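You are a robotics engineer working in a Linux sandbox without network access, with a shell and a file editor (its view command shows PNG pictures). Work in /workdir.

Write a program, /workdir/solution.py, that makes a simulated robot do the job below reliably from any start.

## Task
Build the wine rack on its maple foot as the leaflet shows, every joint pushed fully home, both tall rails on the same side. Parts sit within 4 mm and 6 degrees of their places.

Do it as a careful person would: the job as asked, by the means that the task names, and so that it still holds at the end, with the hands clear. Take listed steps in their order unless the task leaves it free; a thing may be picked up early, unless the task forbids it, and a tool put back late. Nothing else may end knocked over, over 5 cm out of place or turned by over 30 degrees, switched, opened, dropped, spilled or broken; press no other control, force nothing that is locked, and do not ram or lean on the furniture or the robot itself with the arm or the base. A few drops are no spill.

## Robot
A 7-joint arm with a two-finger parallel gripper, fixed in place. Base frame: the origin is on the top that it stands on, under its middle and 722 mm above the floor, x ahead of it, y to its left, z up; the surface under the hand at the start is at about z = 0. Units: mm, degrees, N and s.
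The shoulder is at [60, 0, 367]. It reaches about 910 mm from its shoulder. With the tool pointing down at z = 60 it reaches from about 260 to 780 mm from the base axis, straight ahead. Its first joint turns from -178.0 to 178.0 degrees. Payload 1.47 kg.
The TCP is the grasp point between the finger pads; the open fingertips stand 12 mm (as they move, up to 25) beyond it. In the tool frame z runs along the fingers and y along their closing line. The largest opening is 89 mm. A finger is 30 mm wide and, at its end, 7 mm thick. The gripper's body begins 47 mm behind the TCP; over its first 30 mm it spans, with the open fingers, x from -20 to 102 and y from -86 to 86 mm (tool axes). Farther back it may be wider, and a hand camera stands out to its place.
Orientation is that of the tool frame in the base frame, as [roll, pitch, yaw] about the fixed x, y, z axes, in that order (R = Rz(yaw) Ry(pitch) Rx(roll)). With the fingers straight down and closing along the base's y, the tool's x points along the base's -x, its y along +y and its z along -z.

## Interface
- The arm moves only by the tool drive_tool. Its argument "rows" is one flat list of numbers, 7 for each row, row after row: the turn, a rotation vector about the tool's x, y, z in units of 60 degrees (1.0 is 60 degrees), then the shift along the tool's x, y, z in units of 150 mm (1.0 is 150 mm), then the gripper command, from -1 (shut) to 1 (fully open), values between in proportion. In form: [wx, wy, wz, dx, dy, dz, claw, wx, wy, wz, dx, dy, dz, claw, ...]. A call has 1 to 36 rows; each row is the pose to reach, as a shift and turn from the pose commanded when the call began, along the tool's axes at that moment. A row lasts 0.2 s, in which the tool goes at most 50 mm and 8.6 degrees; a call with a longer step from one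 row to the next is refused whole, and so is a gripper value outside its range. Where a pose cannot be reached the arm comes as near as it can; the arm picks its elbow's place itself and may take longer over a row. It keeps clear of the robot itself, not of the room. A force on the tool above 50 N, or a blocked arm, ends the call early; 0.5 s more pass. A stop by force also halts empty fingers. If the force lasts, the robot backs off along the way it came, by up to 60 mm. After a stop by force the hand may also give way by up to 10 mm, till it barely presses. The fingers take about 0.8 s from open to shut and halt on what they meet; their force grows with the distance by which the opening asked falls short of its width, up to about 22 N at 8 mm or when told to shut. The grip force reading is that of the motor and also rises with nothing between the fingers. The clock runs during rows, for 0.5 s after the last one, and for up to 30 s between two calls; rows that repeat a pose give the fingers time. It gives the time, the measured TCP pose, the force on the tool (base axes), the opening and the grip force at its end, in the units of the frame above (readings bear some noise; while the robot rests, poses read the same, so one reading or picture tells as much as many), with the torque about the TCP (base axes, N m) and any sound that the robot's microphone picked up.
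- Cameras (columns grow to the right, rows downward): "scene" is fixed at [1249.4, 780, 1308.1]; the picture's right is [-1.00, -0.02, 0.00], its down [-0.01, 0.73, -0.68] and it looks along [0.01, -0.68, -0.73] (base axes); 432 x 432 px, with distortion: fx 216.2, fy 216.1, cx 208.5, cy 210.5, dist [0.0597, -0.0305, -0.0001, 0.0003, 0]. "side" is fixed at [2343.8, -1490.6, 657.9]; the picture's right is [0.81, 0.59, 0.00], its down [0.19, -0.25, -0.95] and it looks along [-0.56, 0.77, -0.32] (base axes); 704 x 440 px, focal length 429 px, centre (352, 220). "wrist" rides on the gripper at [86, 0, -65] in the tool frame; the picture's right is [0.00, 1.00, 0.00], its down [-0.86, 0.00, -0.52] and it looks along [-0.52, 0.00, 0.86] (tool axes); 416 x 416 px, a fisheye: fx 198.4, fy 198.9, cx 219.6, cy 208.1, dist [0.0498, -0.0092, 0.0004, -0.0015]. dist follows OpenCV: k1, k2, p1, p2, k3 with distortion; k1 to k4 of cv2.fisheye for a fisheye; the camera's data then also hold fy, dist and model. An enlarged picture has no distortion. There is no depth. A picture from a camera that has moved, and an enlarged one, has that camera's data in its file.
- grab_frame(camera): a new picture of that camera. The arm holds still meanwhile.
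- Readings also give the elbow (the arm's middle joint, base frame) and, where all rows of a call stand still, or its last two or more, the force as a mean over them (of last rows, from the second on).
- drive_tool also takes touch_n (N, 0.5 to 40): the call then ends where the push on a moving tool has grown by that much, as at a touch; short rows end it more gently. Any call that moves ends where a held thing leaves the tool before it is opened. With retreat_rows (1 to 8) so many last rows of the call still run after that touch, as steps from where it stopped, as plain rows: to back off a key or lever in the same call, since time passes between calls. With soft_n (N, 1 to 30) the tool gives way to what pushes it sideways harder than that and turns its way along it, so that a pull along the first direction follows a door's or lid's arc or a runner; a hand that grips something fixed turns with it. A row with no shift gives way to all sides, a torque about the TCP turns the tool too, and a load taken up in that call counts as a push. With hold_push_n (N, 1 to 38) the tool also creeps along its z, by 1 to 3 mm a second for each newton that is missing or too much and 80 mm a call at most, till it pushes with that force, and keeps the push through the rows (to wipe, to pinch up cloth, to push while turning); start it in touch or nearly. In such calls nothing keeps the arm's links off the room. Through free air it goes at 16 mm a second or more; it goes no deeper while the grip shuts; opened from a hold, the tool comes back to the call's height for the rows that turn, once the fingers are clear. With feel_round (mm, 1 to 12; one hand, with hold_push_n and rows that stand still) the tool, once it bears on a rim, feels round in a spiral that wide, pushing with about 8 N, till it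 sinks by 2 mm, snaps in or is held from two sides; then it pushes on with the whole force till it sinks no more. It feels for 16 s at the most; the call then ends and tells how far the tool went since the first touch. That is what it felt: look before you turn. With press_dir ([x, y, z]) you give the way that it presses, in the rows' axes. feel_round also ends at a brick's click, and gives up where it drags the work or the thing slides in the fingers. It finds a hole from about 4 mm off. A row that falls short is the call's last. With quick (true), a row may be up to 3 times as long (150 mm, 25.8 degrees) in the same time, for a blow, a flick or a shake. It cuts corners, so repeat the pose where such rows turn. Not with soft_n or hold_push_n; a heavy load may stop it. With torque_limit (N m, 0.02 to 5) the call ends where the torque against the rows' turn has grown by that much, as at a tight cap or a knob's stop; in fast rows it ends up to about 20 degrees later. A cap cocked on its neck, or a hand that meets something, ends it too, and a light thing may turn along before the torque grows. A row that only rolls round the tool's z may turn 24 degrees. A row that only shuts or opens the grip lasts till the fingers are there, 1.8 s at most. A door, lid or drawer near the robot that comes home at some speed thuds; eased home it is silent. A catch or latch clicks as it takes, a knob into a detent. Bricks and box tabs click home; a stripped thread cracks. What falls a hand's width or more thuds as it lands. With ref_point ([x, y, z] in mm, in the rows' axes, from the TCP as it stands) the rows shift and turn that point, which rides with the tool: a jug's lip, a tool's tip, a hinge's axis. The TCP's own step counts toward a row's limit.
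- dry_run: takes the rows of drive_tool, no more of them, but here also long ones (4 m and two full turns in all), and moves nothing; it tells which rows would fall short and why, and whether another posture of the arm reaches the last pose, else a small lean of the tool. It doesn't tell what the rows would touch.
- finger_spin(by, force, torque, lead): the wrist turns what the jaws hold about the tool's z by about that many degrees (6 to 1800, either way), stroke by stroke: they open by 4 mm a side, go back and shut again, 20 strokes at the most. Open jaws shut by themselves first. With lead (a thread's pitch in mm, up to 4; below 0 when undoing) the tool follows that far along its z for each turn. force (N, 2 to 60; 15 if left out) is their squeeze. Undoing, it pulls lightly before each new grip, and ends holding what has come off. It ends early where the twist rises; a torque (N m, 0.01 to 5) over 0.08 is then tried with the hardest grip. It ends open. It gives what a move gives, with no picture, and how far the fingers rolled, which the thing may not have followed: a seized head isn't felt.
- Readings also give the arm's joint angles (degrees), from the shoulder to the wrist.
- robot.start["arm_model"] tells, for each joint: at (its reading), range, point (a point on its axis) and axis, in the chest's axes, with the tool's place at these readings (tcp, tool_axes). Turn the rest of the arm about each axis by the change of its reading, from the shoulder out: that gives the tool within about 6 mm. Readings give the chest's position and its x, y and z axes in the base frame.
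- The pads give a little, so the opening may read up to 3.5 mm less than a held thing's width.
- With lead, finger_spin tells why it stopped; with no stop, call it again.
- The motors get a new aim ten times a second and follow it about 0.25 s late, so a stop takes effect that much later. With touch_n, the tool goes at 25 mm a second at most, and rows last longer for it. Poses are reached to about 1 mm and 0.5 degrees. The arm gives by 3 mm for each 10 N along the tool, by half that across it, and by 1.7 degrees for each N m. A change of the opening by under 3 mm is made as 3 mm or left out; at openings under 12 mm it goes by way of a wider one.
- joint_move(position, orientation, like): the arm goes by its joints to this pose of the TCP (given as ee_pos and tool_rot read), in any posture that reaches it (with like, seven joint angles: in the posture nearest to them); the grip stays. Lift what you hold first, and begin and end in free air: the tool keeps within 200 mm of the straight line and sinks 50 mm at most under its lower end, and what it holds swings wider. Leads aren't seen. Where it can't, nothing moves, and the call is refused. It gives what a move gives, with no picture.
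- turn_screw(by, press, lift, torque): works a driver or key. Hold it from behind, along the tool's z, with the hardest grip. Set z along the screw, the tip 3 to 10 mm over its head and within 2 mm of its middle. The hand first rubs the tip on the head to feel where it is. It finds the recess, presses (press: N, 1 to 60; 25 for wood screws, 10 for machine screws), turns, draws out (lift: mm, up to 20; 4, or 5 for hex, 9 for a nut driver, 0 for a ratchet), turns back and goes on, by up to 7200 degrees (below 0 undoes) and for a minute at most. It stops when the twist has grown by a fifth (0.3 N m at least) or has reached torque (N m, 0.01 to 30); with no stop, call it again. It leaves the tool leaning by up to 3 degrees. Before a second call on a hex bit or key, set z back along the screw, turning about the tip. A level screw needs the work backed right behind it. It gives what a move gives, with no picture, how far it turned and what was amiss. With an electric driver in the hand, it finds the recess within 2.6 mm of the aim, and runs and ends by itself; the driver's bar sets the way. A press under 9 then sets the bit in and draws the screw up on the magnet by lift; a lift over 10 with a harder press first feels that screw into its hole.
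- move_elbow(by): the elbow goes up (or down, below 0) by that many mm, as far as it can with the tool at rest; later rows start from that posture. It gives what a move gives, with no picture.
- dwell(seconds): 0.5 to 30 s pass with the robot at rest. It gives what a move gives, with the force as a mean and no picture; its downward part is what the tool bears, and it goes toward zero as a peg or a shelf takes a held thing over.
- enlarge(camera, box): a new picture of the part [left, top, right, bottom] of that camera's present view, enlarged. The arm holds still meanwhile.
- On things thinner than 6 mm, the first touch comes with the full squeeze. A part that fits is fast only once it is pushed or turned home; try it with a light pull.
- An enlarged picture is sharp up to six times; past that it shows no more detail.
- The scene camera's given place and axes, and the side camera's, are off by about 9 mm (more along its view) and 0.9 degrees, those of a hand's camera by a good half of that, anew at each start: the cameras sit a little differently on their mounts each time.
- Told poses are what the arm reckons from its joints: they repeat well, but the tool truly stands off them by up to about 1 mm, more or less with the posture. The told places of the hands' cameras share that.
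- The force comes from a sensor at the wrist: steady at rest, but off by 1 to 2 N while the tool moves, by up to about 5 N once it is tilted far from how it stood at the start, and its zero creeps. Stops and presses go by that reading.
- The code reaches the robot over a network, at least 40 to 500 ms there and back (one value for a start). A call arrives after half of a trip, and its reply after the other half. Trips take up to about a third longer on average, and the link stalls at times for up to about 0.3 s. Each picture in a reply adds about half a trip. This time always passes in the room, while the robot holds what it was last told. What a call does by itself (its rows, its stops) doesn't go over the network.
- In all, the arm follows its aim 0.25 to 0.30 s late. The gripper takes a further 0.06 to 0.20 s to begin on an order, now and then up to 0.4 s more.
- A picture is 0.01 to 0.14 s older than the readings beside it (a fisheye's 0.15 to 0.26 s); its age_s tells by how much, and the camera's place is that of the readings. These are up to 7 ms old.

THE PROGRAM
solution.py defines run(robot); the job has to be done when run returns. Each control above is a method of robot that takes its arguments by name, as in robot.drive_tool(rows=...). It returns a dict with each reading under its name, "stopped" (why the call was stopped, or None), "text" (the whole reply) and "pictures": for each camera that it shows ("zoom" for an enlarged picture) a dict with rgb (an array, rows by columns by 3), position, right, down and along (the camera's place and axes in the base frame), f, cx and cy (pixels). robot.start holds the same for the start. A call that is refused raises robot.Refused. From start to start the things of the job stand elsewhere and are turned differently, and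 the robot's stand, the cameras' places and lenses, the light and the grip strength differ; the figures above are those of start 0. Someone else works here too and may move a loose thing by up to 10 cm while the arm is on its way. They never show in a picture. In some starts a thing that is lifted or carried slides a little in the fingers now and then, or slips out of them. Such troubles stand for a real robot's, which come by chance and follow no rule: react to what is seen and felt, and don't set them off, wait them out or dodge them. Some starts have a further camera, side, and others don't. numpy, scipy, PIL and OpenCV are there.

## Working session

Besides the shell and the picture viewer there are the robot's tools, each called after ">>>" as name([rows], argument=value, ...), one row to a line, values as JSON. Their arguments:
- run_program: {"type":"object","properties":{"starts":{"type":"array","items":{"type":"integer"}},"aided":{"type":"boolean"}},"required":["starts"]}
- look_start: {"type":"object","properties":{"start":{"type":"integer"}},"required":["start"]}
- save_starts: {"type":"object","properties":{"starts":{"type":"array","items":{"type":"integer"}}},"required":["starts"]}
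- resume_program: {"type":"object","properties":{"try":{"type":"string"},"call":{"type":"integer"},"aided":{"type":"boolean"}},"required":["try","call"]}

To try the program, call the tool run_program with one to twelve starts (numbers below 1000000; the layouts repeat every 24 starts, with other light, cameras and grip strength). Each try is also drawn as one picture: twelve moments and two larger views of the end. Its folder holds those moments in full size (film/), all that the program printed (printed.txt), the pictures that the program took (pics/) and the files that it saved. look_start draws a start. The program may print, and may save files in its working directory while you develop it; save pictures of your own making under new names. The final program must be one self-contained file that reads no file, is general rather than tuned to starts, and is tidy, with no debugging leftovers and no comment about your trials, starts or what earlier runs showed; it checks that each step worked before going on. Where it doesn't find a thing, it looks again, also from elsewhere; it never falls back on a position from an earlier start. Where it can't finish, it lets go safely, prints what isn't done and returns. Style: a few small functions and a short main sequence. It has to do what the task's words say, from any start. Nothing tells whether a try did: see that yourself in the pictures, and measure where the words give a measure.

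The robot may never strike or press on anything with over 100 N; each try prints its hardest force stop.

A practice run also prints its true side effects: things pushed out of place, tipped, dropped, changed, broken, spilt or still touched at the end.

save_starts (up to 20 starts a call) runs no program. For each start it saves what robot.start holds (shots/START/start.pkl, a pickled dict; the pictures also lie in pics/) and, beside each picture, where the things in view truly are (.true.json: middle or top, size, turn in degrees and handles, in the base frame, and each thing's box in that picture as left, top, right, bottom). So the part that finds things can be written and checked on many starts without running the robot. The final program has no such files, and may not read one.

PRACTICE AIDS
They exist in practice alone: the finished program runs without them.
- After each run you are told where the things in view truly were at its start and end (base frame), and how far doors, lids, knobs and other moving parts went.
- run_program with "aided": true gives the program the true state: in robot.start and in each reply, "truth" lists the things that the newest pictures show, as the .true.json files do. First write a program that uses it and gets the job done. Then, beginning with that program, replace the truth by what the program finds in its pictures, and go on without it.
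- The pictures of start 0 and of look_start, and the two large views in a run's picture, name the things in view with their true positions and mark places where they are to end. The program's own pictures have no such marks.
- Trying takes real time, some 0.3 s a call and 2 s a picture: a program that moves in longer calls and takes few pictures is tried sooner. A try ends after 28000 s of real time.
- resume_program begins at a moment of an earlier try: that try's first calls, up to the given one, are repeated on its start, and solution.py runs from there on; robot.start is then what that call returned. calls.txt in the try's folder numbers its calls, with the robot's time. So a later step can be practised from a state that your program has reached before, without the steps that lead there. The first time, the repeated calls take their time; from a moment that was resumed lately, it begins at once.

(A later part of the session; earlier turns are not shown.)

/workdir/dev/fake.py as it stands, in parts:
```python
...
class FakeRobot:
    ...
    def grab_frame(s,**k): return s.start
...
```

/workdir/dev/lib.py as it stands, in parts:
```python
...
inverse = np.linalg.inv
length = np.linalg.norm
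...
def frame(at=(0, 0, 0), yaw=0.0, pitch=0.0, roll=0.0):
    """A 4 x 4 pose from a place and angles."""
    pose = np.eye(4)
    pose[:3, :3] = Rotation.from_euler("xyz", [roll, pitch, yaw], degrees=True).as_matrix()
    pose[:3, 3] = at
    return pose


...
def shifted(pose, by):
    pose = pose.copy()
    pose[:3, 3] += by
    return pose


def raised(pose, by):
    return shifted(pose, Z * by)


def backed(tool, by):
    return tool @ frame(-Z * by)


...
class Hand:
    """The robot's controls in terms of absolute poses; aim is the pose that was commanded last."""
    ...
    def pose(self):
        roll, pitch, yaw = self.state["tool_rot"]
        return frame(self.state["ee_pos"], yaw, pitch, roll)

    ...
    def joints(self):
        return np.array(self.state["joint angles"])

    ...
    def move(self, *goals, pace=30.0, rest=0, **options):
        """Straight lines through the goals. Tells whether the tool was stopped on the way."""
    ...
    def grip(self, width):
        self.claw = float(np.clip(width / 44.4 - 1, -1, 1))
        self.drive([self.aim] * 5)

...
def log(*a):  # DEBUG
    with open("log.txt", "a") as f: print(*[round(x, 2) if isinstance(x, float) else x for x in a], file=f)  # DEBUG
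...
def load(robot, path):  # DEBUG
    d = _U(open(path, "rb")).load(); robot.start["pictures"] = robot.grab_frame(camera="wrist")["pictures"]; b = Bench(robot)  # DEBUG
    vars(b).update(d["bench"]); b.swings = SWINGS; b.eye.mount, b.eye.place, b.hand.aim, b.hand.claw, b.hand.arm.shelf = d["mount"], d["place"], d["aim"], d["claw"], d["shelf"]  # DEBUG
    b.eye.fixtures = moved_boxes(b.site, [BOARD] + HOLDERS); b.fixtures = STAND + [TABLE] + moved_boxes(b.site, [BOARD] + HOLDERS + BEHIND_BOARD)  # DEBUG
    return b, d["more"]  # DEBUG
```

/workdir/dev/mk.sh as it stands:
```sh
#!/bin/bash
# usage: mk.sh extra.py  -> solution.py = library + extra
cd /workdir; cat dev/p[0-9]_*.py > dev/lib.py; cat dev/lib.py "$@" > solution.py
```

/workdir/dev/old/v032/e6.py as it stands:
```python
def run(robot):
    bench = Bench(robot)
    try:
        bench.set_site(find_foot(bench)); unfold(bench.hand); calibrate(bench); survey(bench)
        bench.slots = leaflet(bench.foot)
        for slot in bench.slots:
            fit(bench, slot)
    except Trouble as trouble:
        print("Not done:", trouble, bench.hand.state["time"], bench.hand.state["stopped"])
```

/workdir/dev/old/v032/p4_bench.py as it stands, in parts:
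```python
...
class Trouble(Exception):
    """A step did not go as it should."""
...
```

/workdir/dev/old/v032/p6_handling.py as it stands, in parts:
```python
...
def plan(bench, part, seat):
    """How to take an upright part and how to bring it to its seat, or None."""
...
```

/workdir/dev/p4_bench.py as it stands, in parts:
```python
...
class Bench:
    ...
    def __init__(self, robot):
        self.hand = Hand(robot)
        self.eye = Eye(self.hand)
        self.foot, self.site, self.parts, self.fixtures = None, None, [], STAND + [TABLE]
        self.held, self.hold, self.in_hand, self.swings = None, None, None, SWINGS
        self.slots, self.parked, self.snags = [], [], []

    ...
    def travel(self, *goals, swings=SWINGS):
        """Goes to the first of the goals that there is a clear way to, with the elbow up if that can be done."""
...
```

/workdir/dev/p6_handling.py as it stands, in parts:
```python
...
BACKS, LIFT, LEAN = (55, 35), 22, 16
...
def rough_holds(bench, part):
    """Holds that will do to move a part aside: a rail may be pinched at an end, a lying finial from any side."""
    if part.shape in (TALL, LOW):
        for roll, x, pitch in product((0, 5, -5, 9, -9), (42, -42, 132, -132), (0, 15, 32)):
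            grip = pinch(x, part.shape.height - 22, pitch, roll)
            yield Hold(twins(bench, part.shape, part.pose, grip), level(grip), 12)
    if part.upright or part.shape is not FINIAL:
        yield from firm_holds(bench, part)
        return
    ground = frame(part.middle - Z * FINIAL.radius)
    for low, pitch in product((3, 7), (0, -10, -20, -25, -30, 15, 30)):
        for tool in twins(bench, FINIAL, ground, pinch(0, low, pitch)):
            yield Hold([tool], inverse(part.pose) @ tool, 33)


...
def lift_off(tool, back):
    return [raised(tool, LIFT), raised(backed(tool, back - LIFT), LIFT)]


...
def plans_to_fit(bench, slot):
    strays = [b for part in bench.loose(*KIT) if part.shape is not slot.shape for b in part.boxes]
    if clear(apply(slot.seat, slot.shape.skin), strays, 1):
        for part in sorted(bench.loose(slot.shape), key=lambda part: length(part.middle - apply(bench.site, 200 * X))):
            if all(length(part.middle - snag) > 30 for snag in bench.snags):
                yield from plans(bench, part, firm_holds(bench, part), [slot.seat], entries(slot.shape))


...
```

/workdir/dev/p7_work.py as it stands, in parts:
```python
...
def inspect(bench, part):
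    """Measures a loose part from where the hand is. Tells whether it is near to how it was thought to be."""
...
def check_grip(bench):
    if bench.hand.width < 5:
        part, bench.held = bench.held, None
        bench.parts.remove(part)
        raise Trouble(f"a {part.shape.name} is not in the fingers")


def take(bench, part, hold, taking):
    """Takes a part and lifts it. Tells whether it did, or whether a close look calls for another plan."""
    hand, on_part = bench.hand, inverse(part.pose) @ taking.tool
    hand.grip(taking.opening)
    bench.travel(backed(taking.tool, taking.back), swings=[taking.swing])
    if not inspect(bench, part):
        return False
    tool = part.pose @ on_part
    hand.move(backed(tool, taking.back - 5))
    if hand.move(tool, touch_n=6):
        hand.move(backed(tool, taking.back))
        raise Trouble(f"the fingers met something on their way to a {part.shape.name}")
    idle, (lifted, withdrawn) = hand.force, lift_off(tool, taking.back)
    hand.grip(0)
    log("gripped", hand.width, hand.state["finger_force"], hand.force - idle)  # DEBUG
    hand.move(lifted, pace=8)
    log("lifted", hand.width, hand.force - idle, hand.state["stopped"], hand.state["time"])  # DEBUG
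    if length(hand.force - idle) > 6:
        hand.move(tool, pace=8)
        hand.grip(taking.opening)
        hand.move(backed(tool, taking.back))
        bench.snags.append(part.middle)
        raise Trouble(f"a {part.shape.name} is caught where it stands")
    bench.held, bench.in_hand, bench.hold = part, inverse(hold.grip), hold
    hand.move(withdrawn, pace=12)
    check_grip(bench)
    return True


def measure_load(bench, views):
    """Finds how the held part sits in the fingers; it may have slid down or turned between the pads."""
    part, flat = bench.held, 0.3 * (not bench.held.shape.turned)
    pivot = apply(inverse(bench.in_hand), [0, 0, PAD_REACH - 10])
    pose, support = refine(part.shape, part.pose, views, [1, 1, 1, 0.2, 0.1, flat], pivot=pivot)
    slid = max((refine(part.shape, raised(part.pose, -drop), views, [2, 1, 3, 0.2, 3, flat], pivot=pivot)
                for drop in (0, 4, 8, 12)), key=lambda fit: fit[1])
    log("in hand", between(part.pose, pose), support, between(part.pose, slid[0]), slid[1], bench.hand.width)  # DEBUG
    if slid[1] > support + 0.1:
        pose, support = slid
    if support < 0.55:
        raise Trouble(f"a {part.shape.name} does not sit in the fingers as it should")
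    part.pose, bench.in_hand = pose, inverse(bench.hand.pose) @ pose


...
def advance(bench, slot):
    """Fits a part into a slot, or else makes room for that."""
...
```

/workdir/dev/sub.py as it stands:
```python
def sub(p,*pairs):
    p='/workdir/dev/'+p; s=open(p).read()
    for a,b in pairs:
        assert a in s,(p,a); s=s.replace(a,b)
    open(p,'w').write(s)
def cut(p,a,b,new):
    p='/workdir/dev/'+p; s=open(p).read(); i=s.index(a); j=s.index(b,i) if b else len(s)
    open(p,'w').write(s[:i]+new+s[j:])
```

>>> resume_program(try="044_start13", call=318)

```text
start 13: the program ran to its end; ended at 472 s after 16 calls; force stops 0; side effects: wr body1 is still touched; picture: runs/054_start13/film.png
truly, at the start (base frame, mm): tall notched rail middle [375.0, -585.0, 45.0], turned 180.0 degrees; low scalloped rail middle [375.0, -641.0, 35.0], turned 180.0 degrees; notched maple runner middle [375.0, -200.0, 25.0], turned 90.0 degrees; tall notched rail middle [375.0, -697.0, 45.0], turned 180.0 degrees; low scalloped rail middle [389.0, -767.0, 37.0], turned -9.0 degrees; notched maple runner middle [375.0, -143.0, 25.0], turned 90.0 degrees; turned walnut post middle [480.0, -22.0, 89.0], turned 90.0 degrees; red finial middle [295.0, -100.0, 27.0], turned 92.0 degrees; turned walnut post middle [410.0, -22.0, 89.0], turned 90.0 degrees; red finial middle [383.0, -65.0, 27.0], turned -59.0 degrees; turned walnut post middle [340.0, -22.0, 89.0], turned 90.0 degrees; red finial middle [185.0, 20.0, 12.0], turned -91.0 degrees; turned walnut post middle [270.0, -22.0, 89.0], turned 90.0 degrees; red finial middle [492.0, -252.0, 27.0], turned 5.0 degrees
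truly, at the end (base frame, mm): tall notched rail middle [404.0, -389.0, 45.0], turned 90.0 degrees; low scalloped rail middle [284.0, -389.0, 35.0], turned 90.0 degrees; notched maple runner middle [345.0, -519.0, 146.0], turned 90.0 degrees; tall notched rail middle [404.0, -388.0, 166.0], turned -90.0 degrees; low scalloped rail middle [389.0, -765.0, 40.0], turned -8.0 degrees; notched maple runner middle [344.0, -259.0, 146.0], turned 90.0 degrees; turned walnut post middle [438.0, -518.0, 97.0], turned 30.0 degrees; turned walnut post middle [437.0, -258.0, 97.0], turned 75.0 degrees; red finial middle [383.0, -65.0, 27.0], turned -59.0 degrees; turned walnut post middle [251.0, -519.0, 97.0], turned 30.0 degrees; red finial middle [492.0, -252.0, 27.0], turned 5.0 degrees; maple rack foot middle [344.0, -389.0, 25.0], turned 90.0 degrees; wine rack parts board middle [375.0, -390.0, 15.0], turned 90.0 degrees; wine rack leaflet middle [55.0, -446.0, 133.0], turned 97.0 degrees
grip 16.4 [ 1.6 -2.6  0. ] [ 0.31 -0.22 -0.02] [-0.1  0.7  0.1] [0. 0. 0.] 39.1 None
0 16.1 [1.4 1.  0.6] [ 0.53 -0.05 -0.17] [-0.1  0.6  0.1] [ 0.24 -0.54  0.  ] 38.5 None
0 16.1 [ 1.9 -0.2 -0.4] [ 0.41 -0.37 -0.16] [-0.2  0.6  0.1] [ 0.45 -0.54  0.  ] 38.5 None
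2 16.1 [-1.6  1.9 -2.8] [ 0.53  0.1  -0.09] [-0.2  0.5  0.1] [ 0.74 -0.72  2.  ] 38.3 None
2 16.1 [ 0.6 -3.3 -6.8] [ 0.43 -0.08 -0.01] [-0.3  0.8  0.4] [ 0.5  -0.58  4.  ] 39.1 None
2 16.1 [ -1.1   0.2 -10. ] [ 0.55  0.   -0.14] [-0.4  0.6  0.6] [ 0.59 -1.23  6.  ] 38.7 None
2 16.1 [ -0.8  -2.2 -12.2] [ 0.46 -0.22 -0.13] [-0.5  0.8  1.1] [ 0.42 -1.35  8.  ] 39.0 None
2 16.1 [ -1.2  -2.7 -12.6] [ 0.44 -0.26 -0.12] [-0.3  1.   1.7] [ 0.3  -1.83 10.  ] 38.8 None
2 15.7 [ -0.1  -1.9 -13.3] [ 0.49 -0.29 -0.22] [-0.4  1.   2.2] [ 0.12 -2.38 12.  ] 38.7 None
2 15.7 [  0.   -0.6 -13.2] [ 0.51 -0.2  -0.17] [-0.5  0.8  2.7] [ 0.11 -2.82 14.  ] 38.5 None
2 15.7 [  0.1  -1.6 -12.6] [ 0.47 -0.26 -0.15] [-0.6  0.9  3.1] [ 0.11 -3.06 16.  ] 38.7 None
2 15.7 [  1.2  -2.7 -13.3] [ 0.47 -0.22 -0.09] [-0.9  1.3  3.6] [ 0.12 -3.45 18.  ] 38.9 None
2 15.7 [  1.7  -1.3 -13.1] [ 0.49 -0.33 -0.21] [-1.   1.2  4.1] [ 0.3 -4.  20. ] 38.7 None
2 15.0 [  0.9   0.4 -12.3] [ 0.46 -0.33 -0.22] [-1.3  1.2  4.9] [ 0.56 -4.35 22.  ] 38.3 None
2 15.0 [ -0.8  -1.4 -12.6] [ 0.44 -0.23 -0.17] [-1.3  1.5  5.4] [ 0.69 -4.44 24.  ] 39.0 None
```

```bash
cd /workdir && cat > dev/e11.py <<'E'
def run(robot):
    robot.start["pictures"] = robot.grab_frame(camera="wrist")["pictures"]
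    h = Hand(robot); h.claw = 32 / 44.4 - 1
    tool = h.pose; idle = h.force; m0 = np.array(h.state["moment"])
    def say(t): print(t, h.width, h.force - idle, h.pose[:3, 3] - tool[:3, 3], h.aim[:3, 3] - tool[:3, 3], str(h.state["stopped"])[:30])
    h.grip(0); say("grip")
    h.move(raised(tool, 22), touch_n=6); say("touch")
    aim = h.aim
    for i in range(40):
        f = h.force - idle
        if h.pose[2, 3] - tool[2, 3] > 16: break
        aim = shifted(aim, [*0.15 * f[:2], min(3, h.pose[2, 3] + 9 - aim[2, 3])])
        h.move(aim @ frame(pitch=2), aim @ frame(pitch=-2), aim, rest=2)
        if i % 2: say(i)
    h.move(raised(tool, 22), rest=2); say("end")
E
dev/mk.sh dev/e11.py; cat /tmp/s4.txt
```

```text
5 38s
   runner[296. 235.] p0 r0 x0 z28 o40/40 b55/55 sw 0/42 legs2 4.0s
1 55s
   finial[247. 153.] p-20 r0 x-1 z31 o30/30 b55/55 sw 0/-28 legs2 24.0s
2 47s
   finial[281.  22.] p45 r0 x-7 z31 o40/40 b55/55 sw -28/-42 legs2 9.1s
3 41s
   finial[259. 155.] p-10 r0 x-0 z30 o34/40 b55/55 sw 0/-42 legs3 16.3s
4 42s
   finial[ 220. -142.] p-10 r0 x-0 z30 o40/40 b55/55 sw -42/-28 legs2 8.6s
6 36s
   finial[246. 130.] p-10 r0 x-0 z30 o40/40 b55/55 sw 0/-42 legs3 9.0s
7 53s
   PARK finial[305. -21.] p-20 r0 x-7 z31 o40/30 b35/55 sw 0/0 legs2 -> [  30. -237.   15.] 4.9s
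   finial[255.  58.] p-20 r0 x-1 z31 o40/30 b55/55 sw -28/-28 legs2 20.5s
8 55s
   PARK tall rail[ 375. -697.] p40 r0 x-47 z73 o22/28 b55/55 sw 0/0 legs1 -> [  30. -223.   33.] 19.6s
   finial[203. -99.] p-20 r0 x-1 z31 o40/30 b55/55 sw -28/-28 legs2 5.9s
```

>>> resume_program(try="044_start13", call=318)

```text
start 13: the program ran to its end; ended at 477 s after 18 calls; force stops 0; side effects: wr body1 is still touched; picture: runs/055_start13/film.png
truly, at the start (base frame, mm): tall notched rail middle [375.0, -585.0, 45.0], turned 180.0 degrees; low scalloped rail middle [375.0, -641.0, 35.0], turned 180.0 degrees; notched maple runner middle [375.0, -200.0, 25.0], turned 90.0 degrees; tall notched rail middle [375.0, -697.0, 45.0], turned 180.0 degrees; low scalloped rail middle [389.0, -767.0, 37.0], turned -9.0 degrees; notched maple runner middle [375.0, -143.0, 25.0], turned 90.0 degrees; turned walnut post middle [480.0, -22.0, 89.0], turned 90.0 degrees; red finial middle [295.0, -100.0, 27.0], turned 92.0 degrees; turned walnut post middle [410.0, -22.0, 89.0], turned 90.0 degrees; red finial middle [383.0, -65.0, 27.0], turned -59.0 degrees; turned walnut post middle [340.0, -22.0, 89.0], turned 90.0 degrees; red finial middle [185.0, 20.0, 12.0], turned -91.0 degrees; turned walnut post middle [270.0, -22.0, 89.0], turned 90.0 degrees; red finial middle [492.0, -252.0, 27.0], turned 5.0 degrees
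truly, at the end (base frame, mm): tall notched rail middle [405.0, -388.0, 45.0], turned 90.0 degrees; low scalloped rail middle [285.0, -389.0, 35.0], turned 90.0 degrees; notched maple runner middle [346.0, -518.0, 146.0], turned 90.0 degrees; tall notched rail middle [405.0, -388.0, 166.0], turned -90.0 degrees; low scalloped rail middle [391.0, -766.0, 43.0], turned -8.0 degrees; notched maple runner middle [344.0, -258.0, 146.0], turned 90.0 degrees; turned walnut post middle [439.0, -518.0, 97.0], turned 30.0 degrees; turned walnut post middle [437.0, -258.0, 97.0], turned 75.0 degrees; red finial middle [383.0, -65.0, 27.0], turned -59.0 degrees; turned walnut post middle [252.0, -519.0, 97.0], turned 30.0 degrees; red finial middle [492.0, -252.0, 27.0], turned 5.0 degrees; maple rack foot middle [345.0, -388.0, 25.0], turned 90.0 degrees; wine rack parts board middle [375.0, -390.0, 15.0], turned 90.0 degrees; wine rack leaflet middle [55.0, -446.0, 133.0], turned 97.0 degrees
grip 16.4 [ 1.6 -2.6  0. ] [-0.1  0.7  0.1] [0. 0. 0.] None
touch 16.1 [ 0.5 -2.1 -0.3] [-0.8  0.9  0.4] [-0.8  0.9  0.4] stopped in row 1: the force on
1 16.1 [-1.7 -0.8 -9.1] [-0.9  1.2  1.2] [-0.81  0.25  6.4 ] None
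3 15.7 [ -2.2  -0.5 -12.1] [-1.   1.7  4.4] [-1.21 -0.18 11.9 ] None
5 15.0 [ -0.2   1.6 -11.6] [-1.   1.6  7.2] [-1.49 -0.48 14.9 ] None
7 14.7 [ -1.4   1.  -11.5] [-1.6  2.1  9.4] [-1.64  0.15 17.5 ] None
9 14.3 [ -0.2   3.2 -11.2] [-1.1  2.3 12.1] [-1.74  0.18 19.8 ] None
11 14.0 [  0.    1.  -12.6] [-1.4  2.8 14.2] [-2.    0.99 22.2 ] None
13 13.6 [  0.3   0.4 -12.5] [-1.4  3.2 16.4] [-1.95  1.12 24.3 ] None
end 14.0 [-3.2  6.6 -8.8] [-0.8  2.4 16.6] [-0. -0. 22.] None
```

```bash
cd /workdir && cat > dev/e11.py <<'E'
def run(robot):
    robot.start["pictures"] = robot.grab_frame(camera="wrist")["pictures"]
    h = Hand(robot); h.claw = 28 / 44.4 - 1
    tool = h.pose; idle = h.force; m0 = np.array(h.state["moment"])
    def say(t): print(t, h.width, h.force - idle, np.array(h.state["moment"]) - m0, h.pose[:3, 3] - tool[:3, 3], h.aim[:3, 3] - tool[:3, 3], h.joints[3], str(h.state["stopped"])[:30])
    h.grip(0); say("grip")
    aim = h.aim
    for i in range(24):
        f = h.force - idle
        if h.pose[2, 3] - tool[2, 3] > 16: break
        aim = shifted(aim, [*0.15 * f[:2], min(3, h.pose[2, 3] + 10 - aim[2, 3])])
        h.move(aim, rest=5)
        if i % 2: say(i)
    h.move(raised(tool, 22), rest=2); say("end")
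E
dev/mk.sh dev/e11.py
```

```text
(no output)
```

>>> resume_program(try="052_start13", call=319)

```text
start 13: the program ran to its end; ended at 485 s after 20 calls; force stops 0; side effects: wr body1 is still touched; picture: runs/056_start13/film.png
truly, at the start (base frame, mm): tall notched rail middle [375.0, -585.0, 45.0], turned 180.0 degrees; low scalloped rail middle [375.0, -641.0, 35.0], turned 180.0 degrees; notched maple runner middle [375.0, -200.0, 25.0], turned 90.0 degrees; tall notched rail middle [375.0, -697.0, 45.0], turned 180.0 degrees; low scalloped rail middle [389.0, -767.0, 37.0], turned -9.0 degrees; notched maple runner middle [375.0, -143.0, 25.0], turned 90.0 degrees; turned walnut post middle [480.0, -22.0, 89.0], turned 90.0 degrees; red finial middle [295.0, -100.0, 27.0], turned 92.0 degrees; turned walnut post middle [410.0, -22.0, 89.0], turned 90.0 degrees; red finial middle [383.0, -65.0, 27.0], turned -59.0 degrees; turned walnut post middle [340.0, -22.0, 89.0], turned 90.0 degrees; red finial middle [185.0, 20.0, 12.0], turned -91.0 degrees; turned walnut post middle [270.0, -22.0, 89.0], turned 90.0 degrees; red finial middle [492.0, -252.0, 27.0], turned 5.0 degrees
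truly, at the end (base frame, mm): tall notched rail middle [404.0, -389.0, 45.0], turned 90.0 degrees; low scalloped rail middle [284.0, -389.0, 35.0], turned 90.0 degrees; notched maple runner middle [345.0, -519.0, 146.0], turned 90.0 degrees; tall notched rail middle [404.0, -388.0, 166.0], turned -90.0 degrees; low scalloped rail middle [389.0, -768.0, 54.0], turned -9.0 degrees; notched maple runner middle [344.0, -259.0, 146.0], turned 90.0 degrees; turned walnut post middle [438.0, -518.0, 97.0], turned 30.0 degrees; turned walnut post middle [437.0, -258.0, 97.0], turned 75.0 degrees; red finial middle [383.0, -65.0, 27.0], turned -59.0 degrees; turned walnut post middle [251.0, -519.0, 97.0], turned 30.0 degrees; red finial middle [492.0, -252.0, 27.0], turned 5.0 degrees; wine rack leaflet middle [55.0, -446.0, 133.0], turned 97.0 degrees; maple rack foot middle [344.0, -389.0, 25.0], turned 90.0 degrees; wine rack parts board middle [375.0, -390.0, 15.0], turned 90.0 degrees
grip 12.9 [ 1.  -5.1 -0.1] [ 0.3  -0.04 -0.06] [-0.1  0.1  0.6] [0. 0. 0.] 34.6 None
1 12.9 [ 0.8 -4.8 -4.3] [ 0.33 -0.06 -0.09] [-0.1  0.   1.1] [ 0.29 -1.7   6.  ] 33.0 None
3 12.2 [ 0.  -5.1 -8.7] [ 0.3  -0.05 -0.05] [-0.4  0.2  2.4] [ 0.48 -3.19 11.6 ] 32.0 None
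5 12.2 [ -2.6  -0.5 -12.4] [ 0.44  0.2  -0.01] [-0.1  0.1  3.8] [ 0.13 -3.86 13.  ] 31.1 None
7 12.2 [  0.5   1.3 -12.2] [ 0.45  0.3  -0.01] [0.3 0.2 5.3] [-0.3  -3.87 14.5 ] 30.7 None
9 12.2 [  0.6   1.2 -12.3] [0.4  0.27 0.  ] [0.4 0.5 6.4] [-0.18 -3.47 16.1 ] 32.0 None
11 11.9 [  2.    0.2 -12.8] [0.3  0.26 0.  ] [0.6 0.7 7.8] [-0.02 -2.92 17.3 ] 33.9 None
13 11.9 [  0.    0.7 -12.5] [0.27 0.35 0.01] [0.7 0.8 9. ] [ 0.48 -2.54 18.5 ] 34.9 None
15 11.9 [  1.6   1.1 -12.8] [0.26 0.35 0.03] [ 0.8  1.3 10.6] [ 0.36 -2.42 20.1 ] 35.3 None
end 11.9 [-0.4 -0.3 -0.6] [0.07 0.08 0.02] [ 0.3 -0.8 23. ] [ 0. -0. 22.] 38.6 None
```

```bash
cd /workdir/dev; python - <<'E'
from sub import *
cut('p7_work.py','def take(','def measure_load','''def pull_up(hand, idle):
    """Lifts what the fingers hold with a steady pull, giving way sideways where it sticks. Tells whether it came."""
    start = hand.aim[2, 3]
    for _ in range(70):
        pull, risen = hand.force - idle, hand.pose[2, 3] - start
        log("lifted", hand.width, pull, risen, hand.aim[2, 3] - start, hand.state["time"])  # DEBUG
        if risen > LIFT - 4 and length(pull) < 6:
            return True
        if risen > LIFT + 10:
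            break
        hand.move(shifted(hand.aim, (pull + 15 * Z) * [0.15, 0.15, 0.45]), pace=4, rest=2)
    return False


def take(bench, part, hold, taking):
    """Takes a part and lifts it. Tells whether it did, or whether a close look calls for another plan."""
    hand, on_part = bench.hand, inverse(part.pose) @ taking.tool
    hand.grip(taking.opening)
    bench.travel(backed(taking.tool, taking.back), swings=[taking.swing])
    if not inspect(bench, part):
        return False
    tool = part.pose @ on_part
    hand.move(backed(tool, taking.back - 5))
    if hand.move(tool, touch_n=6):
        hand.move(backed(tool, taking.back))
        raise Trouble(f"the fingers met something on their way to a {part.shape.name}")
    idle = hand.force
    hand.grip(0)
    log("gripped", hand.width, hand.state["finger_force"], hand.force - idle)  # DEBUG
    if not pull_up(hand, idle):
        hand.move(tool, touch_n=6)
        hand.grip(taking.opening)
        hand.move(backed(hand.aim, taking.back))
        raise Trouble(f"a {part.shape.name} is caught where it stands")
    bench.held, bench.in_hand, bench.hold = part, inverse(hold.grip), hold
    hand.move(*lift_off(tool, taking.back), pace=12)
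    check_grip(bench)
    return True


''')
sub('p6_handling.py',('''            if all(length(part.middle - snag) > 30 for snag in bench.snags):
                yield from''','''            yield from'''))
sub('p4_bench.py',('self.slots, self.parked, self.snags = [], [], []','self.slots, self.parked = [], []'))
E
cat > e11.py <<'E'
def run(robot):
    b, more = load(robot, "/workdir/runs/044_start13/0434.6_fit.pkl"); h = b.hand
    try: advance(b, next(s for s in b.slots if not s.part))
    except Trouble as t: print(t)
    L = open("log.txt").read().split("\n"); print("\n".join(l for i, l in enumerate(L) if i % 5 == 0 or not l.startswith("lifted")))
E
./mk.sh dev/e11.py; tail -n +19 /tmp/s4.txt
```

```text
9 42s
   finial[207.  20.] p-20 r0 x-1 z31 o40/30 b55/55 sw -42/-28 legs2 10.0s
10 23s
   PARK finial[ 552. -322.]L p90 r0 x-16 z15 o49/49 b55/55 sw 0/0 legs2 -> [120. 253.  12.] 3.0s
   finial[ 465. -137.]L p60 r-0 x-19 z29 o40/40 b55/55 sw 0/0 legs2 1.4s
11 48s
   finial[224.  83.] p15 r0 x1 z31 o40/40 b35/55 sw -28/-42 legs2 10.7s
12 70s
   post[340.  28.] p-15 r0 x-1 z143 o26/26 b35/55 sw 0/0 legs2 8.1s
   post[270.  28.] p-45 r0 x7 z143 o26/26 b55/55 sw 0/0 legs2 9.8s
   finial[216. -51.] p-20 r0 x-1 z31 o40/30 b55/55 sw -42/-28 legs2 10.2s
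13 29s
   PARK finial[185.  20.]L p60 r0 x-20 z14 o49/49 b55/55 sw 0/0 legs2 -> [120. 253.  12.] 2.5s
   finial[ 465. -137.]L p60 r0 x-19 z29 o40/40 b55/55 sw 0/0 legs2 1.5s
14 40s
   PARK finial[ 201. -234.] p-10 r0 x-6 z30 o40/30 b35/55 sw 0/0 legs2 -> [  30. -237.   15.] 4.9s
15 37s
   finial[197. 117.] p-20 r0 x-1 z31 o40/30 b55/55 sw 0/-28 legs3 12.5s
16 35s
   PARK finial[ 190. -194.]L p60 r0 x-24 z13 o49/49 b55/55 sw 0/0 legs2 -> [120. 253.  12.] 6.9s
   finial[ 465. -137.]L p60 r-0 x-19 z29 o40/40 b55/55 sw 0/0 legs2 1.9s
17 34s
   PARK finial[427.  34.]L p80 r0 x-18 z15 o49/49 b55/55 sw 0/0 legs1 -> [120. 253.  12.] 2.5s
   finial[ 465. -137.]L p60 r-0 x-19 z29 o40/40 b55/55 sw 0/0 legs2 1.5s
```

>>> resume_program(try="044_start13", call=310)

```text
start 13: the program ran to its end; ended at 475 s after 27 calls; force stops 0; side effects: none; picture: runs/057_start13/film.png
truly, at the start (base frame, mm): tall notched rail middle [375.0, -585.0, 45.0], turned 180.0 degrees; low scalloped rail middle [375.0, -641.0, 35.0], turned 180.0 degrees; notched maple runner middle [375.0, -200.0, 25.0], turned 90.0 degrees; tall notched rail middle [375.0, -697.0, 45.0], turned 180.0 degrees; low scalloped rail middle [389.0, -767.0, 37.0], turned -9.0 degrees; notched maple runner middle [375.0, -143.0, 25.0], turned 90.0 degrees; turned walnut post middle [480.0, -22.0, 89.0], turned 90.0 degrees; red finial middle [295.0, -100.0, 27.0], turned 92.0 degrees; turned walnut post middle [410.0, -22.0, 89.0], turned 90.0 degrees; red finial middle [383.0, -65.0, 27.0], turned -59.0 degrees; turned walnut post middle [340.0, -22.0, 89.0], turned 90.0 degrees; red finial middle [185.0, 20.0, 12.0], turned -91.0 degrees; turned walnut post middle [270.0,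 -22.0, 89.0], turned 90.0 degrees; red finial middle [492.0, -252.0, 27.0], turned 5.0 degrees
truly, at the end (base frame, mm): tall notched rail middle [404.0, -388.0, 45.0], turned 90.0 degrees; low scalloped rail middle [284.0, -389.0, 35.0], turned 90.0 degrees; notched maple runner middle [344.0, -518.0, 146.0], turned 90.0 degrees; tall notched rail middle [404.0, -388.0, 166.0], turned -90.0 degrees; low scalloped rail middle [389.0, -752.0, 35.0], turned 0.0 degrees; notched maple runner middle [344.0, -258.0, 146.0], turned 90.0 degrees; turned walnut post middle [437.0, -518.0, 97.0], turned 30.0 degrees; turned walnut post middle [436.0, -258.0, 97.0], turned 75.0 degrees; red finial middle [383.0, -65.0, 27.0], turned -59.0 degrees; turned walnut post middle [251.0, -519.0, 97.0], turned 30.0 degrees; red finial middle [492.0, -252.0, 27.0], turned 5.0 degrees; maple rack foot middle [344.0, -388.0, 25.0], turned 90.0 degrees; wine rack parts board middle [374.0, -390.0, 15.0], turned 90.0 degrees; wine rack leaflet middle [55.0, -446.0, 133.0], turned 97.0 degrees
a low rail is not in the fingers
===== low rail [ 389.27 -765.72   35.5 ] True [ 44.81   5.03 -54.54 -47.9  -24.22 167.05] 32 55 0 32 55 0 434.9
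inspect low rail [ 0.15 -0.03  0.29 -0.    0.17  0.18] 0.89
gripped 16.4 27.8 [ 1.3 -1.4  0.3]
lifted 16.1 [ 2.2 -6.3 -9.5] 0.3 10.53 455.5
lifted 15.7 [ -1.7  -1.2 -11.5] 2.4 19.04 461.7
lifted 15.0 [  0.1  -0.6 -11.7] 4.5 25.74 468.0
```

```bash
cd /workdir; ls; ls dev; wc -l dev/p*.py; cat dev/e6.py; cat /tmp/s4.txt | tail -40
```

```text
dev
pics
runs
shots
solution.py
start0
a.py
base.py
cam.py
ck.py
dbg.py
e1.py
e10.py
e11.py
e2.py
e3.py
e4.py
e5.py
e6.py
e7.py
e8.py
e9.py
fake.py
leaflets.json
lg.sh
lib.py
mk.sh
mont.py
mount2.npy
old
p0_geometry.py
p1_robot.py
p2_shapes.py
p3_vision.py
p4_bench.py
p5_survey.py
p6_handling.py
p7_work.py
p9_debug.py
s1.py
s2.py
s3.py
s4.py
s5.py
s6.py
st.py
sub.py
t1.py
t10.py
t11.py
t12.py
t13.py
t14.py
t15.py
t16.py
t17.py
t18.py
t19.py
t2.py
t20.py
t21.py
t22.py
t23.py
t3.py
t4.py
t5.py
t6.py
t7.py
t8.py
t9.py
t_ik.py
  128 dev/p0_geometry.py
  157 dev/p1_robot.py
  118 dev/p2_shapes.py
  190 dev/p3_vision.py
  202 dev/p4_bench.py
   72 dev/p5_survey.py
  223 dev/p6_handling.py
  242 dev/p7_work.py
   22 dev/p9_debug.py
 1354 total
def run(robot):
    bench = Bench(robot)
    try:
        bench.set_site(find_foot(bench)); unfold(bench); calibrate(bench)
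        bench.slots = leaflet(bench.foot)
        build(bench)
    except Trouble as trouble:
        print("Not done:", trouble, bench.hand.state["time"], bench.hand.state["stopped"])
    print("open:", [slot.shape.name for slot in bench.slots if not slot.part])
   finial[281.  22.] p45 r0 x-7 z31 o40/40 b55/55 sw -28/-42 legs2 9.1s
3 41s
   finial[259. 155.] p-10 r0 x-0 z30 o34/40 b55/55 sw 0/-42 legs3 16.3s
4 42s
   finial[ 220. -142.] p-10 r0 x-0 z30 o40/40 b55/55 sw -42/-28 legs2 8.6s
6 36s
   finial[246. 130.] p-10 r0 x-0 z30 o40/40 b55/55 sw 0/-42 legs3 9.0s
7 53s
   PARK finial[305. -21.] p-20 r0 x-7 z31 o40/30 b35/55 sw 0/0 legs2 -> [  30. -237.   15.] 4.9s
   finial[255.  58.] p-20 r0 x-1 z31 o40/30 b55/55 sw -28/-28 legs2 20.5s
8 55s
   PARK tall rail[ 375. -697.] p40 r0 x-47 z73 o22/28 b55/55 sw 0/0 legs1 -> [  30. -223.   33.] 19.6s
   finial[203. -99.] p-20 r0 x-1 z31 o40/30 b55/55 sw -28/-28 legs2 5.9s
9 42s
   finial[207.  20.] p-20 r0 x-1 z31 o40/30 b55/55 sw -42/-28 legs2 10.0s
10 23s
   PARK finial[ 552. -322.]L p90 r0 x-16 z15 o49/49 b55/55 sw 0/0 legs2 -> [120. 253.  12.] 3.0s
   finial[ 465. -137.]L p60 r-0 x-19 z29 o40/40 b55/55 sw 0/0 legs2 1.4s
11 48s
   finial[224.  83.] p15 r0 x1 z31 o40/40 b35/55 sw -28/-42 legs2 10.7s
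12 70s
   post[340.  28.] p-15 r0 x-1 z143 o26/26 b35/55 sw 0/0 legs2 8.1s
   post[270.  28.] p-45 r0 x7 z143 o26/26 b55/55 sw 0/0 legs2 9.8s
   finial[216. -51.] p-20 r0 x-1 z31 o40/30 b55/55 sw -42/-28 legs2 10.2s
13 29s
   PARK finial[185.  20.]L p60 r0 x-20 z14 o49/49 b55/55 sw 0/0 legs2 -> [120. 253.  12.] 2.5s
   finial[ 465. -137.]L p60 r0 x-19 z29 o40/40 b55/55 sw 0/0 legs2 1.5s
14 40s
   PARK finial[ 201. -234.] p-10 r0 x-6 z30 o40/30 b35/55 sw 0/0 legs2 -> [  30. -237.   15.] 4.9s
15 37s
   finial[197. 117.] p-20 r0 x-1 z31 o40/30 b55/55 sw 0/-28 legs3 12.5s
16 35s
   PARK finial[ 190. -194.]L p60 r0 x-24 z13 o49/49 b55/55 sw 0/0 legs2 -> [120. 253.  12.] 6.9s
   finial[ 465. -137.]L p60 r-0 x-19 z29 o40/40 b55/55 sw 0/0 legs2 1.9s
17 34s
   PARK finial[427.  34.]L p80 r0 x-18 z15 o49/49 b55/55 sw 0/0 legs1 -> [120. 253.  12.] 2.5s
   finial[ 465. -137.]L p60 r-0 x-19 z29 o40/40 b55/55 sw 0/0 legs2 1.5s
18 27s
   PARK finial[ 188. -101.]L p65 r0 x-20 z15 o39/49 b55/55 sw 0/0 legs1 -> [120. 253.  12.] 2.3s
   finial[ 465. -137.]L p60 r0 x-19 z29 o40/40 b55/55 sw 0/0 legs2 1.2s
```

```bash
cd /workdir; cat dev/p0_geometry.py dev/p1_robot.py
```

```text
"""Builds the wine rack: lower rails, posts, runners, upper rails, finials. Units: mm, degrees, N."""
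from collections import namedtuple
from copy import copy
from functools import lru_cache
from itertools import accumulate, islice, product

import cv2
import numpy as np
from scipy.optimize import least_squares
from scipy.sparse.csgraph import dijkstra
from scipy.spatial.transform import Rotation

X, Y, Z = np.eye(3)
inverse = np.linalg.inv
length = np.linalg.norm


class Trouble(Exception):
    """A step did not go as it should."""


# ---------------------------------------------------------------- geometry

def frame(at=(0, 0, 0), yaw=0.0, pitch=0.0, roll=0.0):
    """A 4 x 4 pose from a place and angles."""
    pose = np.eye(4)
    pose[:3, :3] = Rotation.from_euler("xyz", [roll, pitch, yaw], degrees=True).as_matrix()
    pose[:3, 3] = at
    return pose


def nudge(step):
    """A pose from a shift and a rotation vector."""
    pose = np.eye(4)
    pose[:3, :3] = cv2.Rodrigues(np.radians(np.asarray(step[3:], float)))[0]
    pose[:3, 3] = step[:3]
    return pose


def between(a, b):
    """The shift and rotation vector that lead from pose a to pose b, in a's axes."""
    relative = inverse(a) @ b
    return np.r_[relative[:3, 3], Rotation.from_matrix(relative[:3, :3]).as_rotvec(degrees=True)]


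def apply(pose, points):
    return np.asarray(points, float) @ pose[:3, :3].T + pose[:3, 3]


def shifted(pose, by):
    pose = pose.copy()
    pose[:3, 3] += by
    return pose


def raised(pose, by):
    return shifted(pose, Z * by)


def backed(tool, by):
    return tool @ frame(-Z * by)


def unit(v):
    return v / np.maximum(length(v, axis=-1, keepdims=True), 1e-9)


def heading(v):
    return np.degrees(np.arctan2(v[1], v[0]))


def wrap(angle):
    return (angle + 180) % 360 - 180


def downward(at, yaw, pitch=0.0):
    """A tool pose with the camera's side towards yaw; pitch swings the fingers to that side."""
    return frame(at, yaw, roll=180) @ frame(pitch=pitch)


def box(x, y, z):
    """A box from its spans, as the pose of its middle and its half sizes."""
    spans = np.array([x, y, z], float)
    return frame(spans.mean(1)), np.ptp(spans, axis=1) / 2


def around(at, half):
    return frame(at), np.full(3, float(half))


def moved_boxes(pose, boxes):
    return [(pose @ middle, half) for middle, half in boxes]


def skin(boxes, gap):
    """Points spread over the faces of boxes."""
    points = []
    for middle, half in boxes:
        grid = np.stack(np.meshgrid(*[np.linspace(-h, h, int(2 * h / gap) + 2) for h in half]), -1).reshape(-1, 3)
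        points.append(apply(middle, grid[np.isclose(np.abs(grid), half).any(1)]))
    return np.concatenate(points)


def clearance(points, boxes, most):
    """The least distance from the points to the boxes, up to a most that is of interest."""
    low, high = points.min(0), points.max(0)
    for middle, half in boxes:
        centre, axes = middle[:3, 3], middle[:3, :3]
        if (np.maximum(low - centre, centre - high) < np.abs(axes) @ half + most).all():
            gaps = np.maximum(np.abs((points - centre) @ axes) - half, 0)
            most = min(most, np.sqrt(np.einsum("ij,ij->i", gaps, gaps).min()))
    return most


def clear(points, boxes, margin):
    return clearance(points, boxes, margin) >= margin


def hidden(eye, points, boxes):
    """Which of the points have a box between them and the eye."""
    behind = np.zeros(points.shape[:-1], bool)
    for middle, half in boxes:
        origin, rays = (eye - middle[:3, 3]) @ middle[:3, :3], (points - eye) @ middle[:3, :3] + 1e-9
        near, far = (-np.sign(rays) * half - origin) / rays, (np.sign(rays) * half - origin) / rays
        behind |= np.maximum(near.max(-1), 0) < np.minimum(far.min(-1), 0.995)
    return behind


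# ---------------------------------------------------------------- the robot

PAD_REACH, PAD_HALF = 24.5, 15.0
SWINGS = (0, -28, 28, -42, 42)  # how the elbow may be tilted aside, the best first
STAND = [box((-110, 110), (-100, 100), (0, 68)), box((-130, 138), (-133, 218), (68, 101)), box((-10, 130), (-70, 70), (101, 430))]
MAST, MAST_ROOM = (-95, 185), 112  # the pole on the robot's stand, and how far the elbow has to keep from it
PALM = [box((-22, 22), (-52, 52), (-60, -45)), box((-38, 38), (-52, 52), (-150, -60)),
        box((-58, -32), (-22, 22), (-122, -80)), box((-45, 45), (-45, 45), (-290, -150))]
CAMERA_MOUNT = [box((72, 108), (-15, 15), (-100, -55)), box((38, 90), (-15, 15), (-135, -95))]


@lru_cache(maxsize=None)
def finger_boxes(width):
    tip, boxes = PAD_REACH - 12.5 * (width / 89) ** 2.7, []
    for half, thick, z in ((PAD_HALF, 7, (tip - 10, tip)), (16, 13, (tip - 38, tip - 10)),
                           (14, 28, (tip - 55, tip - 38)), (14, 47, (-90, tip - 55))):
        boxes += [box((-half, half), (side * width / 2, side * (width / 2 + thick)), z) for side in (-1, 1)]
    return boxes


@lru_cache(maxsize=None)
def finger_skin(width):
    return skin(finger_boxes(width), 8)


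BODY_SKIN = skin(PALM + CAMERA_MOUNT, 14)


class Arm:
    """Kinematics. Postures keep the elbow ahead of the shoulder or low, away from what is behind the robot."""

    def __init__(self, start):
        model = start["arm_model"]
        chest, tool = np.eye(4), np.eye(4)
        chest[:3, :3], chest[:3, 3] = np.transpose(start["chest axes"]), start["chest position"]
        tool[:3, :3], tool[:3, 3] = Rotation.from_matrix(np.transpose(model["tool_axes"])).as_matrix(), model["tcp"]
        self.zero, self.tool = np.array(model["at"]), chest @ tool
        self.points, self.axes = apply(chest, model["point"]), unit(np.array(model["axis"]) @ chest[:3, :3].T)
        self.twists = np.zeros((7, 4, 4))
        self.twists[:, :3, :3] = np.cross(np.eye(3), self.axes[:, None])
        self.twists[:, :3, 3] = np.cross(self.points, self.axes)
        self.low, self.high = np.array(model["range"]).T + [[12], [-12]]
        self.low[[1, 2, 3, 5]], self.high[2] = (-12, -120, 30, -45), 120  # no elbow far back or stretched out
        self.shoulder, self.shelf = self.points[1], frame([0, 0, 700])

    def chain(self, joints):
        """Each joint's point and axis, and the tool's pose."""
        angles = np.radians(joints - self.zero)[:, None, None]
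        links = np.eye(4) + np.sin(angles) * self.twists + (1 - np.cos(angles)) * self.twists @ self.twists
        poses = np.array(list(accumulate(links, np.matmul)))
        points, axes = (np.einsum("nij,nj->ni", poses[:, :3, :3], v) for v in (self.points, self.axes))
        return points + poses[:, :3, 3], axes, poses[-1] @ self.tool

    def solve(self, pose, swing):
        """Joint angles that come nearest to a pose with the elbow's axis tilted by swing, and whether they reach it."""
        bearing = heading(apply(pose, [0, 0, -230]) - self.shoulder)
        twist, third = np.clip(wrap(bearing - heading(pose[:3, 1]) - 90), -150, 150), 80 * np.sign(swing)
        joints = np.array([bearing - third, 25, third, 110, 0, 60, twist])
        for _ in range(20):
            points, axes, tool = self.chain(joints)
            miss = np.r_[pose[:3, 3] - tool[:3, 3], 200 * cv2.Rodrigues(pose[:3, :3] @ tool[:3, :3].T)[0].ravel()]
            slopes = np.radians(np.c_[np.cross(axes, tool[:3, 3] - points), 200 * axes])
            tilting = np.cross(axes, axes[3])[:, 2] * (np.arange(7) < 3) if swing else np.eye(7)[2]
            tilt = np.degrees(axes[3, 2]) if swing else joints[2]
            rows = np.vstack([slopes.T, 0.03 * tilting, 0.005 * np.eye(7)[4], 0.02 * np.eye(7)])
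            step = np.linalg.solve(rows.T @ rows, rows[:8].T @ np.r_[miss, 0.03 * (swing - tilt), -0.005 * joints[4]])
            last, joints = joints, np.clip(joints + step * min(1, 25 / np.abs(step).max()), self.low, self.high)
            if np.abs(joints - last).max() < 0.2:
                break
        return joints, length(miss) < 1

    def posture(self, pose, swing=0):
        """Joint angles for a pose that keep the elbow off the shelf, or None."""
        joints, reached = self.solve(pose, swing)
        return joints if reached and self.elbow_room(joints) > (70 if swing else 55) else None

    def swing_of(self, joints):
        tilt = np.degrees(self.chain(joints)[1][3, 2])
        return min(SWINGS, key=lambda swing: abs(swing - tilt))

    def elbow_room(self, joints):
        """How far the elbow and the root of the forearm are ahead of the shelf's lower front edge, or under it."""
        points, axes, _ = self.chain(joints)
        if length(points[3, :2] - MAST) < MAST_ROOM:
            return 0
        root = points[4] + axes[4] * ((points[3] - points[4]) @ axes[4] + 40)
        ahead, _, above = apply(inverse(self.shelf), [points[3] - 90 * axes[3], points[3] + 45 * axes[3], root]).T
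        return np.hypot(np.maximum(ahead, 0), np.minimum(above, 0)).min()


class Hand:
    """The robot's controls in terms of absolute poses; aim is the pose that was commanded last."""

    def __init__(self, robot):
        self.robot, self.state, self.arm = robot, robot.start, Arm(robot.start)
        self.aim, self.claw = self.pose, 1.0

    @property
    def pose(self):
        roll, pitch, yaw = self.state["tool_rot"]
        return frame(self.state["ee_pos"], yaw, pitch, roll)

    @property
    def joints(self):
        return np.array(self.state["joint angles"])

    @property
    def width(self):
        return self.state["grip_width"]

    @property
    def force(self):
        return np.array(self.state["ft_force"])

    def drive(self, poses, **options):
        """One row for each pose. Tells whether the call was stopped."""
        steps = [between(self.aim, pose) for pose in poses]
        rows = [float(v) for step in steps for v in (*step[3:] / 60, *step[:3] / 150, self.claw)]
        self.state = self.robot.drive_tool(rows=rows, **options)
        self.aim = self.pose if self.state["stopped"] else poses[-1]
        return bool(self.state["stopped"])

    def move(self, *goals, pace=30.0, rest=0, **options):
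        """Straight lines through the goals. Tells whether the tool was stopped on the way."""
        poses = [self.aim]
        for goal in goals:
            start, step = poses[-1], between(poses[-1], goal)
            count = int(np.ceil(max(length(step[:3]) / pace, length(step[3:]) / 6, 1)))
            poses += [start @ nudge(step * i / count) for i in range(1, count + 1)]
        poses = poses[1:] + [poses[-1]] * rest
        return any(self.drive(poses[i:i + 36], **options) for i in range(0, len(poses), 36))

    def rest(self):
        self.state = self.robot.dwell(seconds=0.5)

    def grip(self, width):
        self.claw = float(np.clip(width / 44.4 - 1, -1, 1))
        self.drive([self.aim] * 5)

    def swing(self, joints, goal=None, halvings=2):
        """A move by the joints, in halves if the robot refuses it whole. Tells whether it arrived."""
        goal = self.arm.chain(joints)[2] if goal is None else goal
        angles = Rotation.from_matrix(goal[:3, :3]).as_euler("xyz", degrees=True)
        try:
            self.state = self.robot.joint_move(position=goal[:3, 3].tolist(), orientation=angles.tolist(),
                                               like=joints.tolist())
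        except self.robot.Refused:
            log("REFUSED", halvings, self.joints.round(), joints.round())  # DEBUG
            return (halvings > 0 and self.swing((self.joints + joints) / 2, None, halvings - 1)
                    and self.swing(joints, goal, halvings - 1))
        if np.abs(self.joints - joints).max() > 12: log("posture", joints, self.joints, self.arm.elbow_room(self.joints))  # DEBUG
        self.aim = self.pose if self.state["stopped"] else goal
        if self.state["stopped"]:
            raise Trouble("the arm was stopped on its way")
        return True
```

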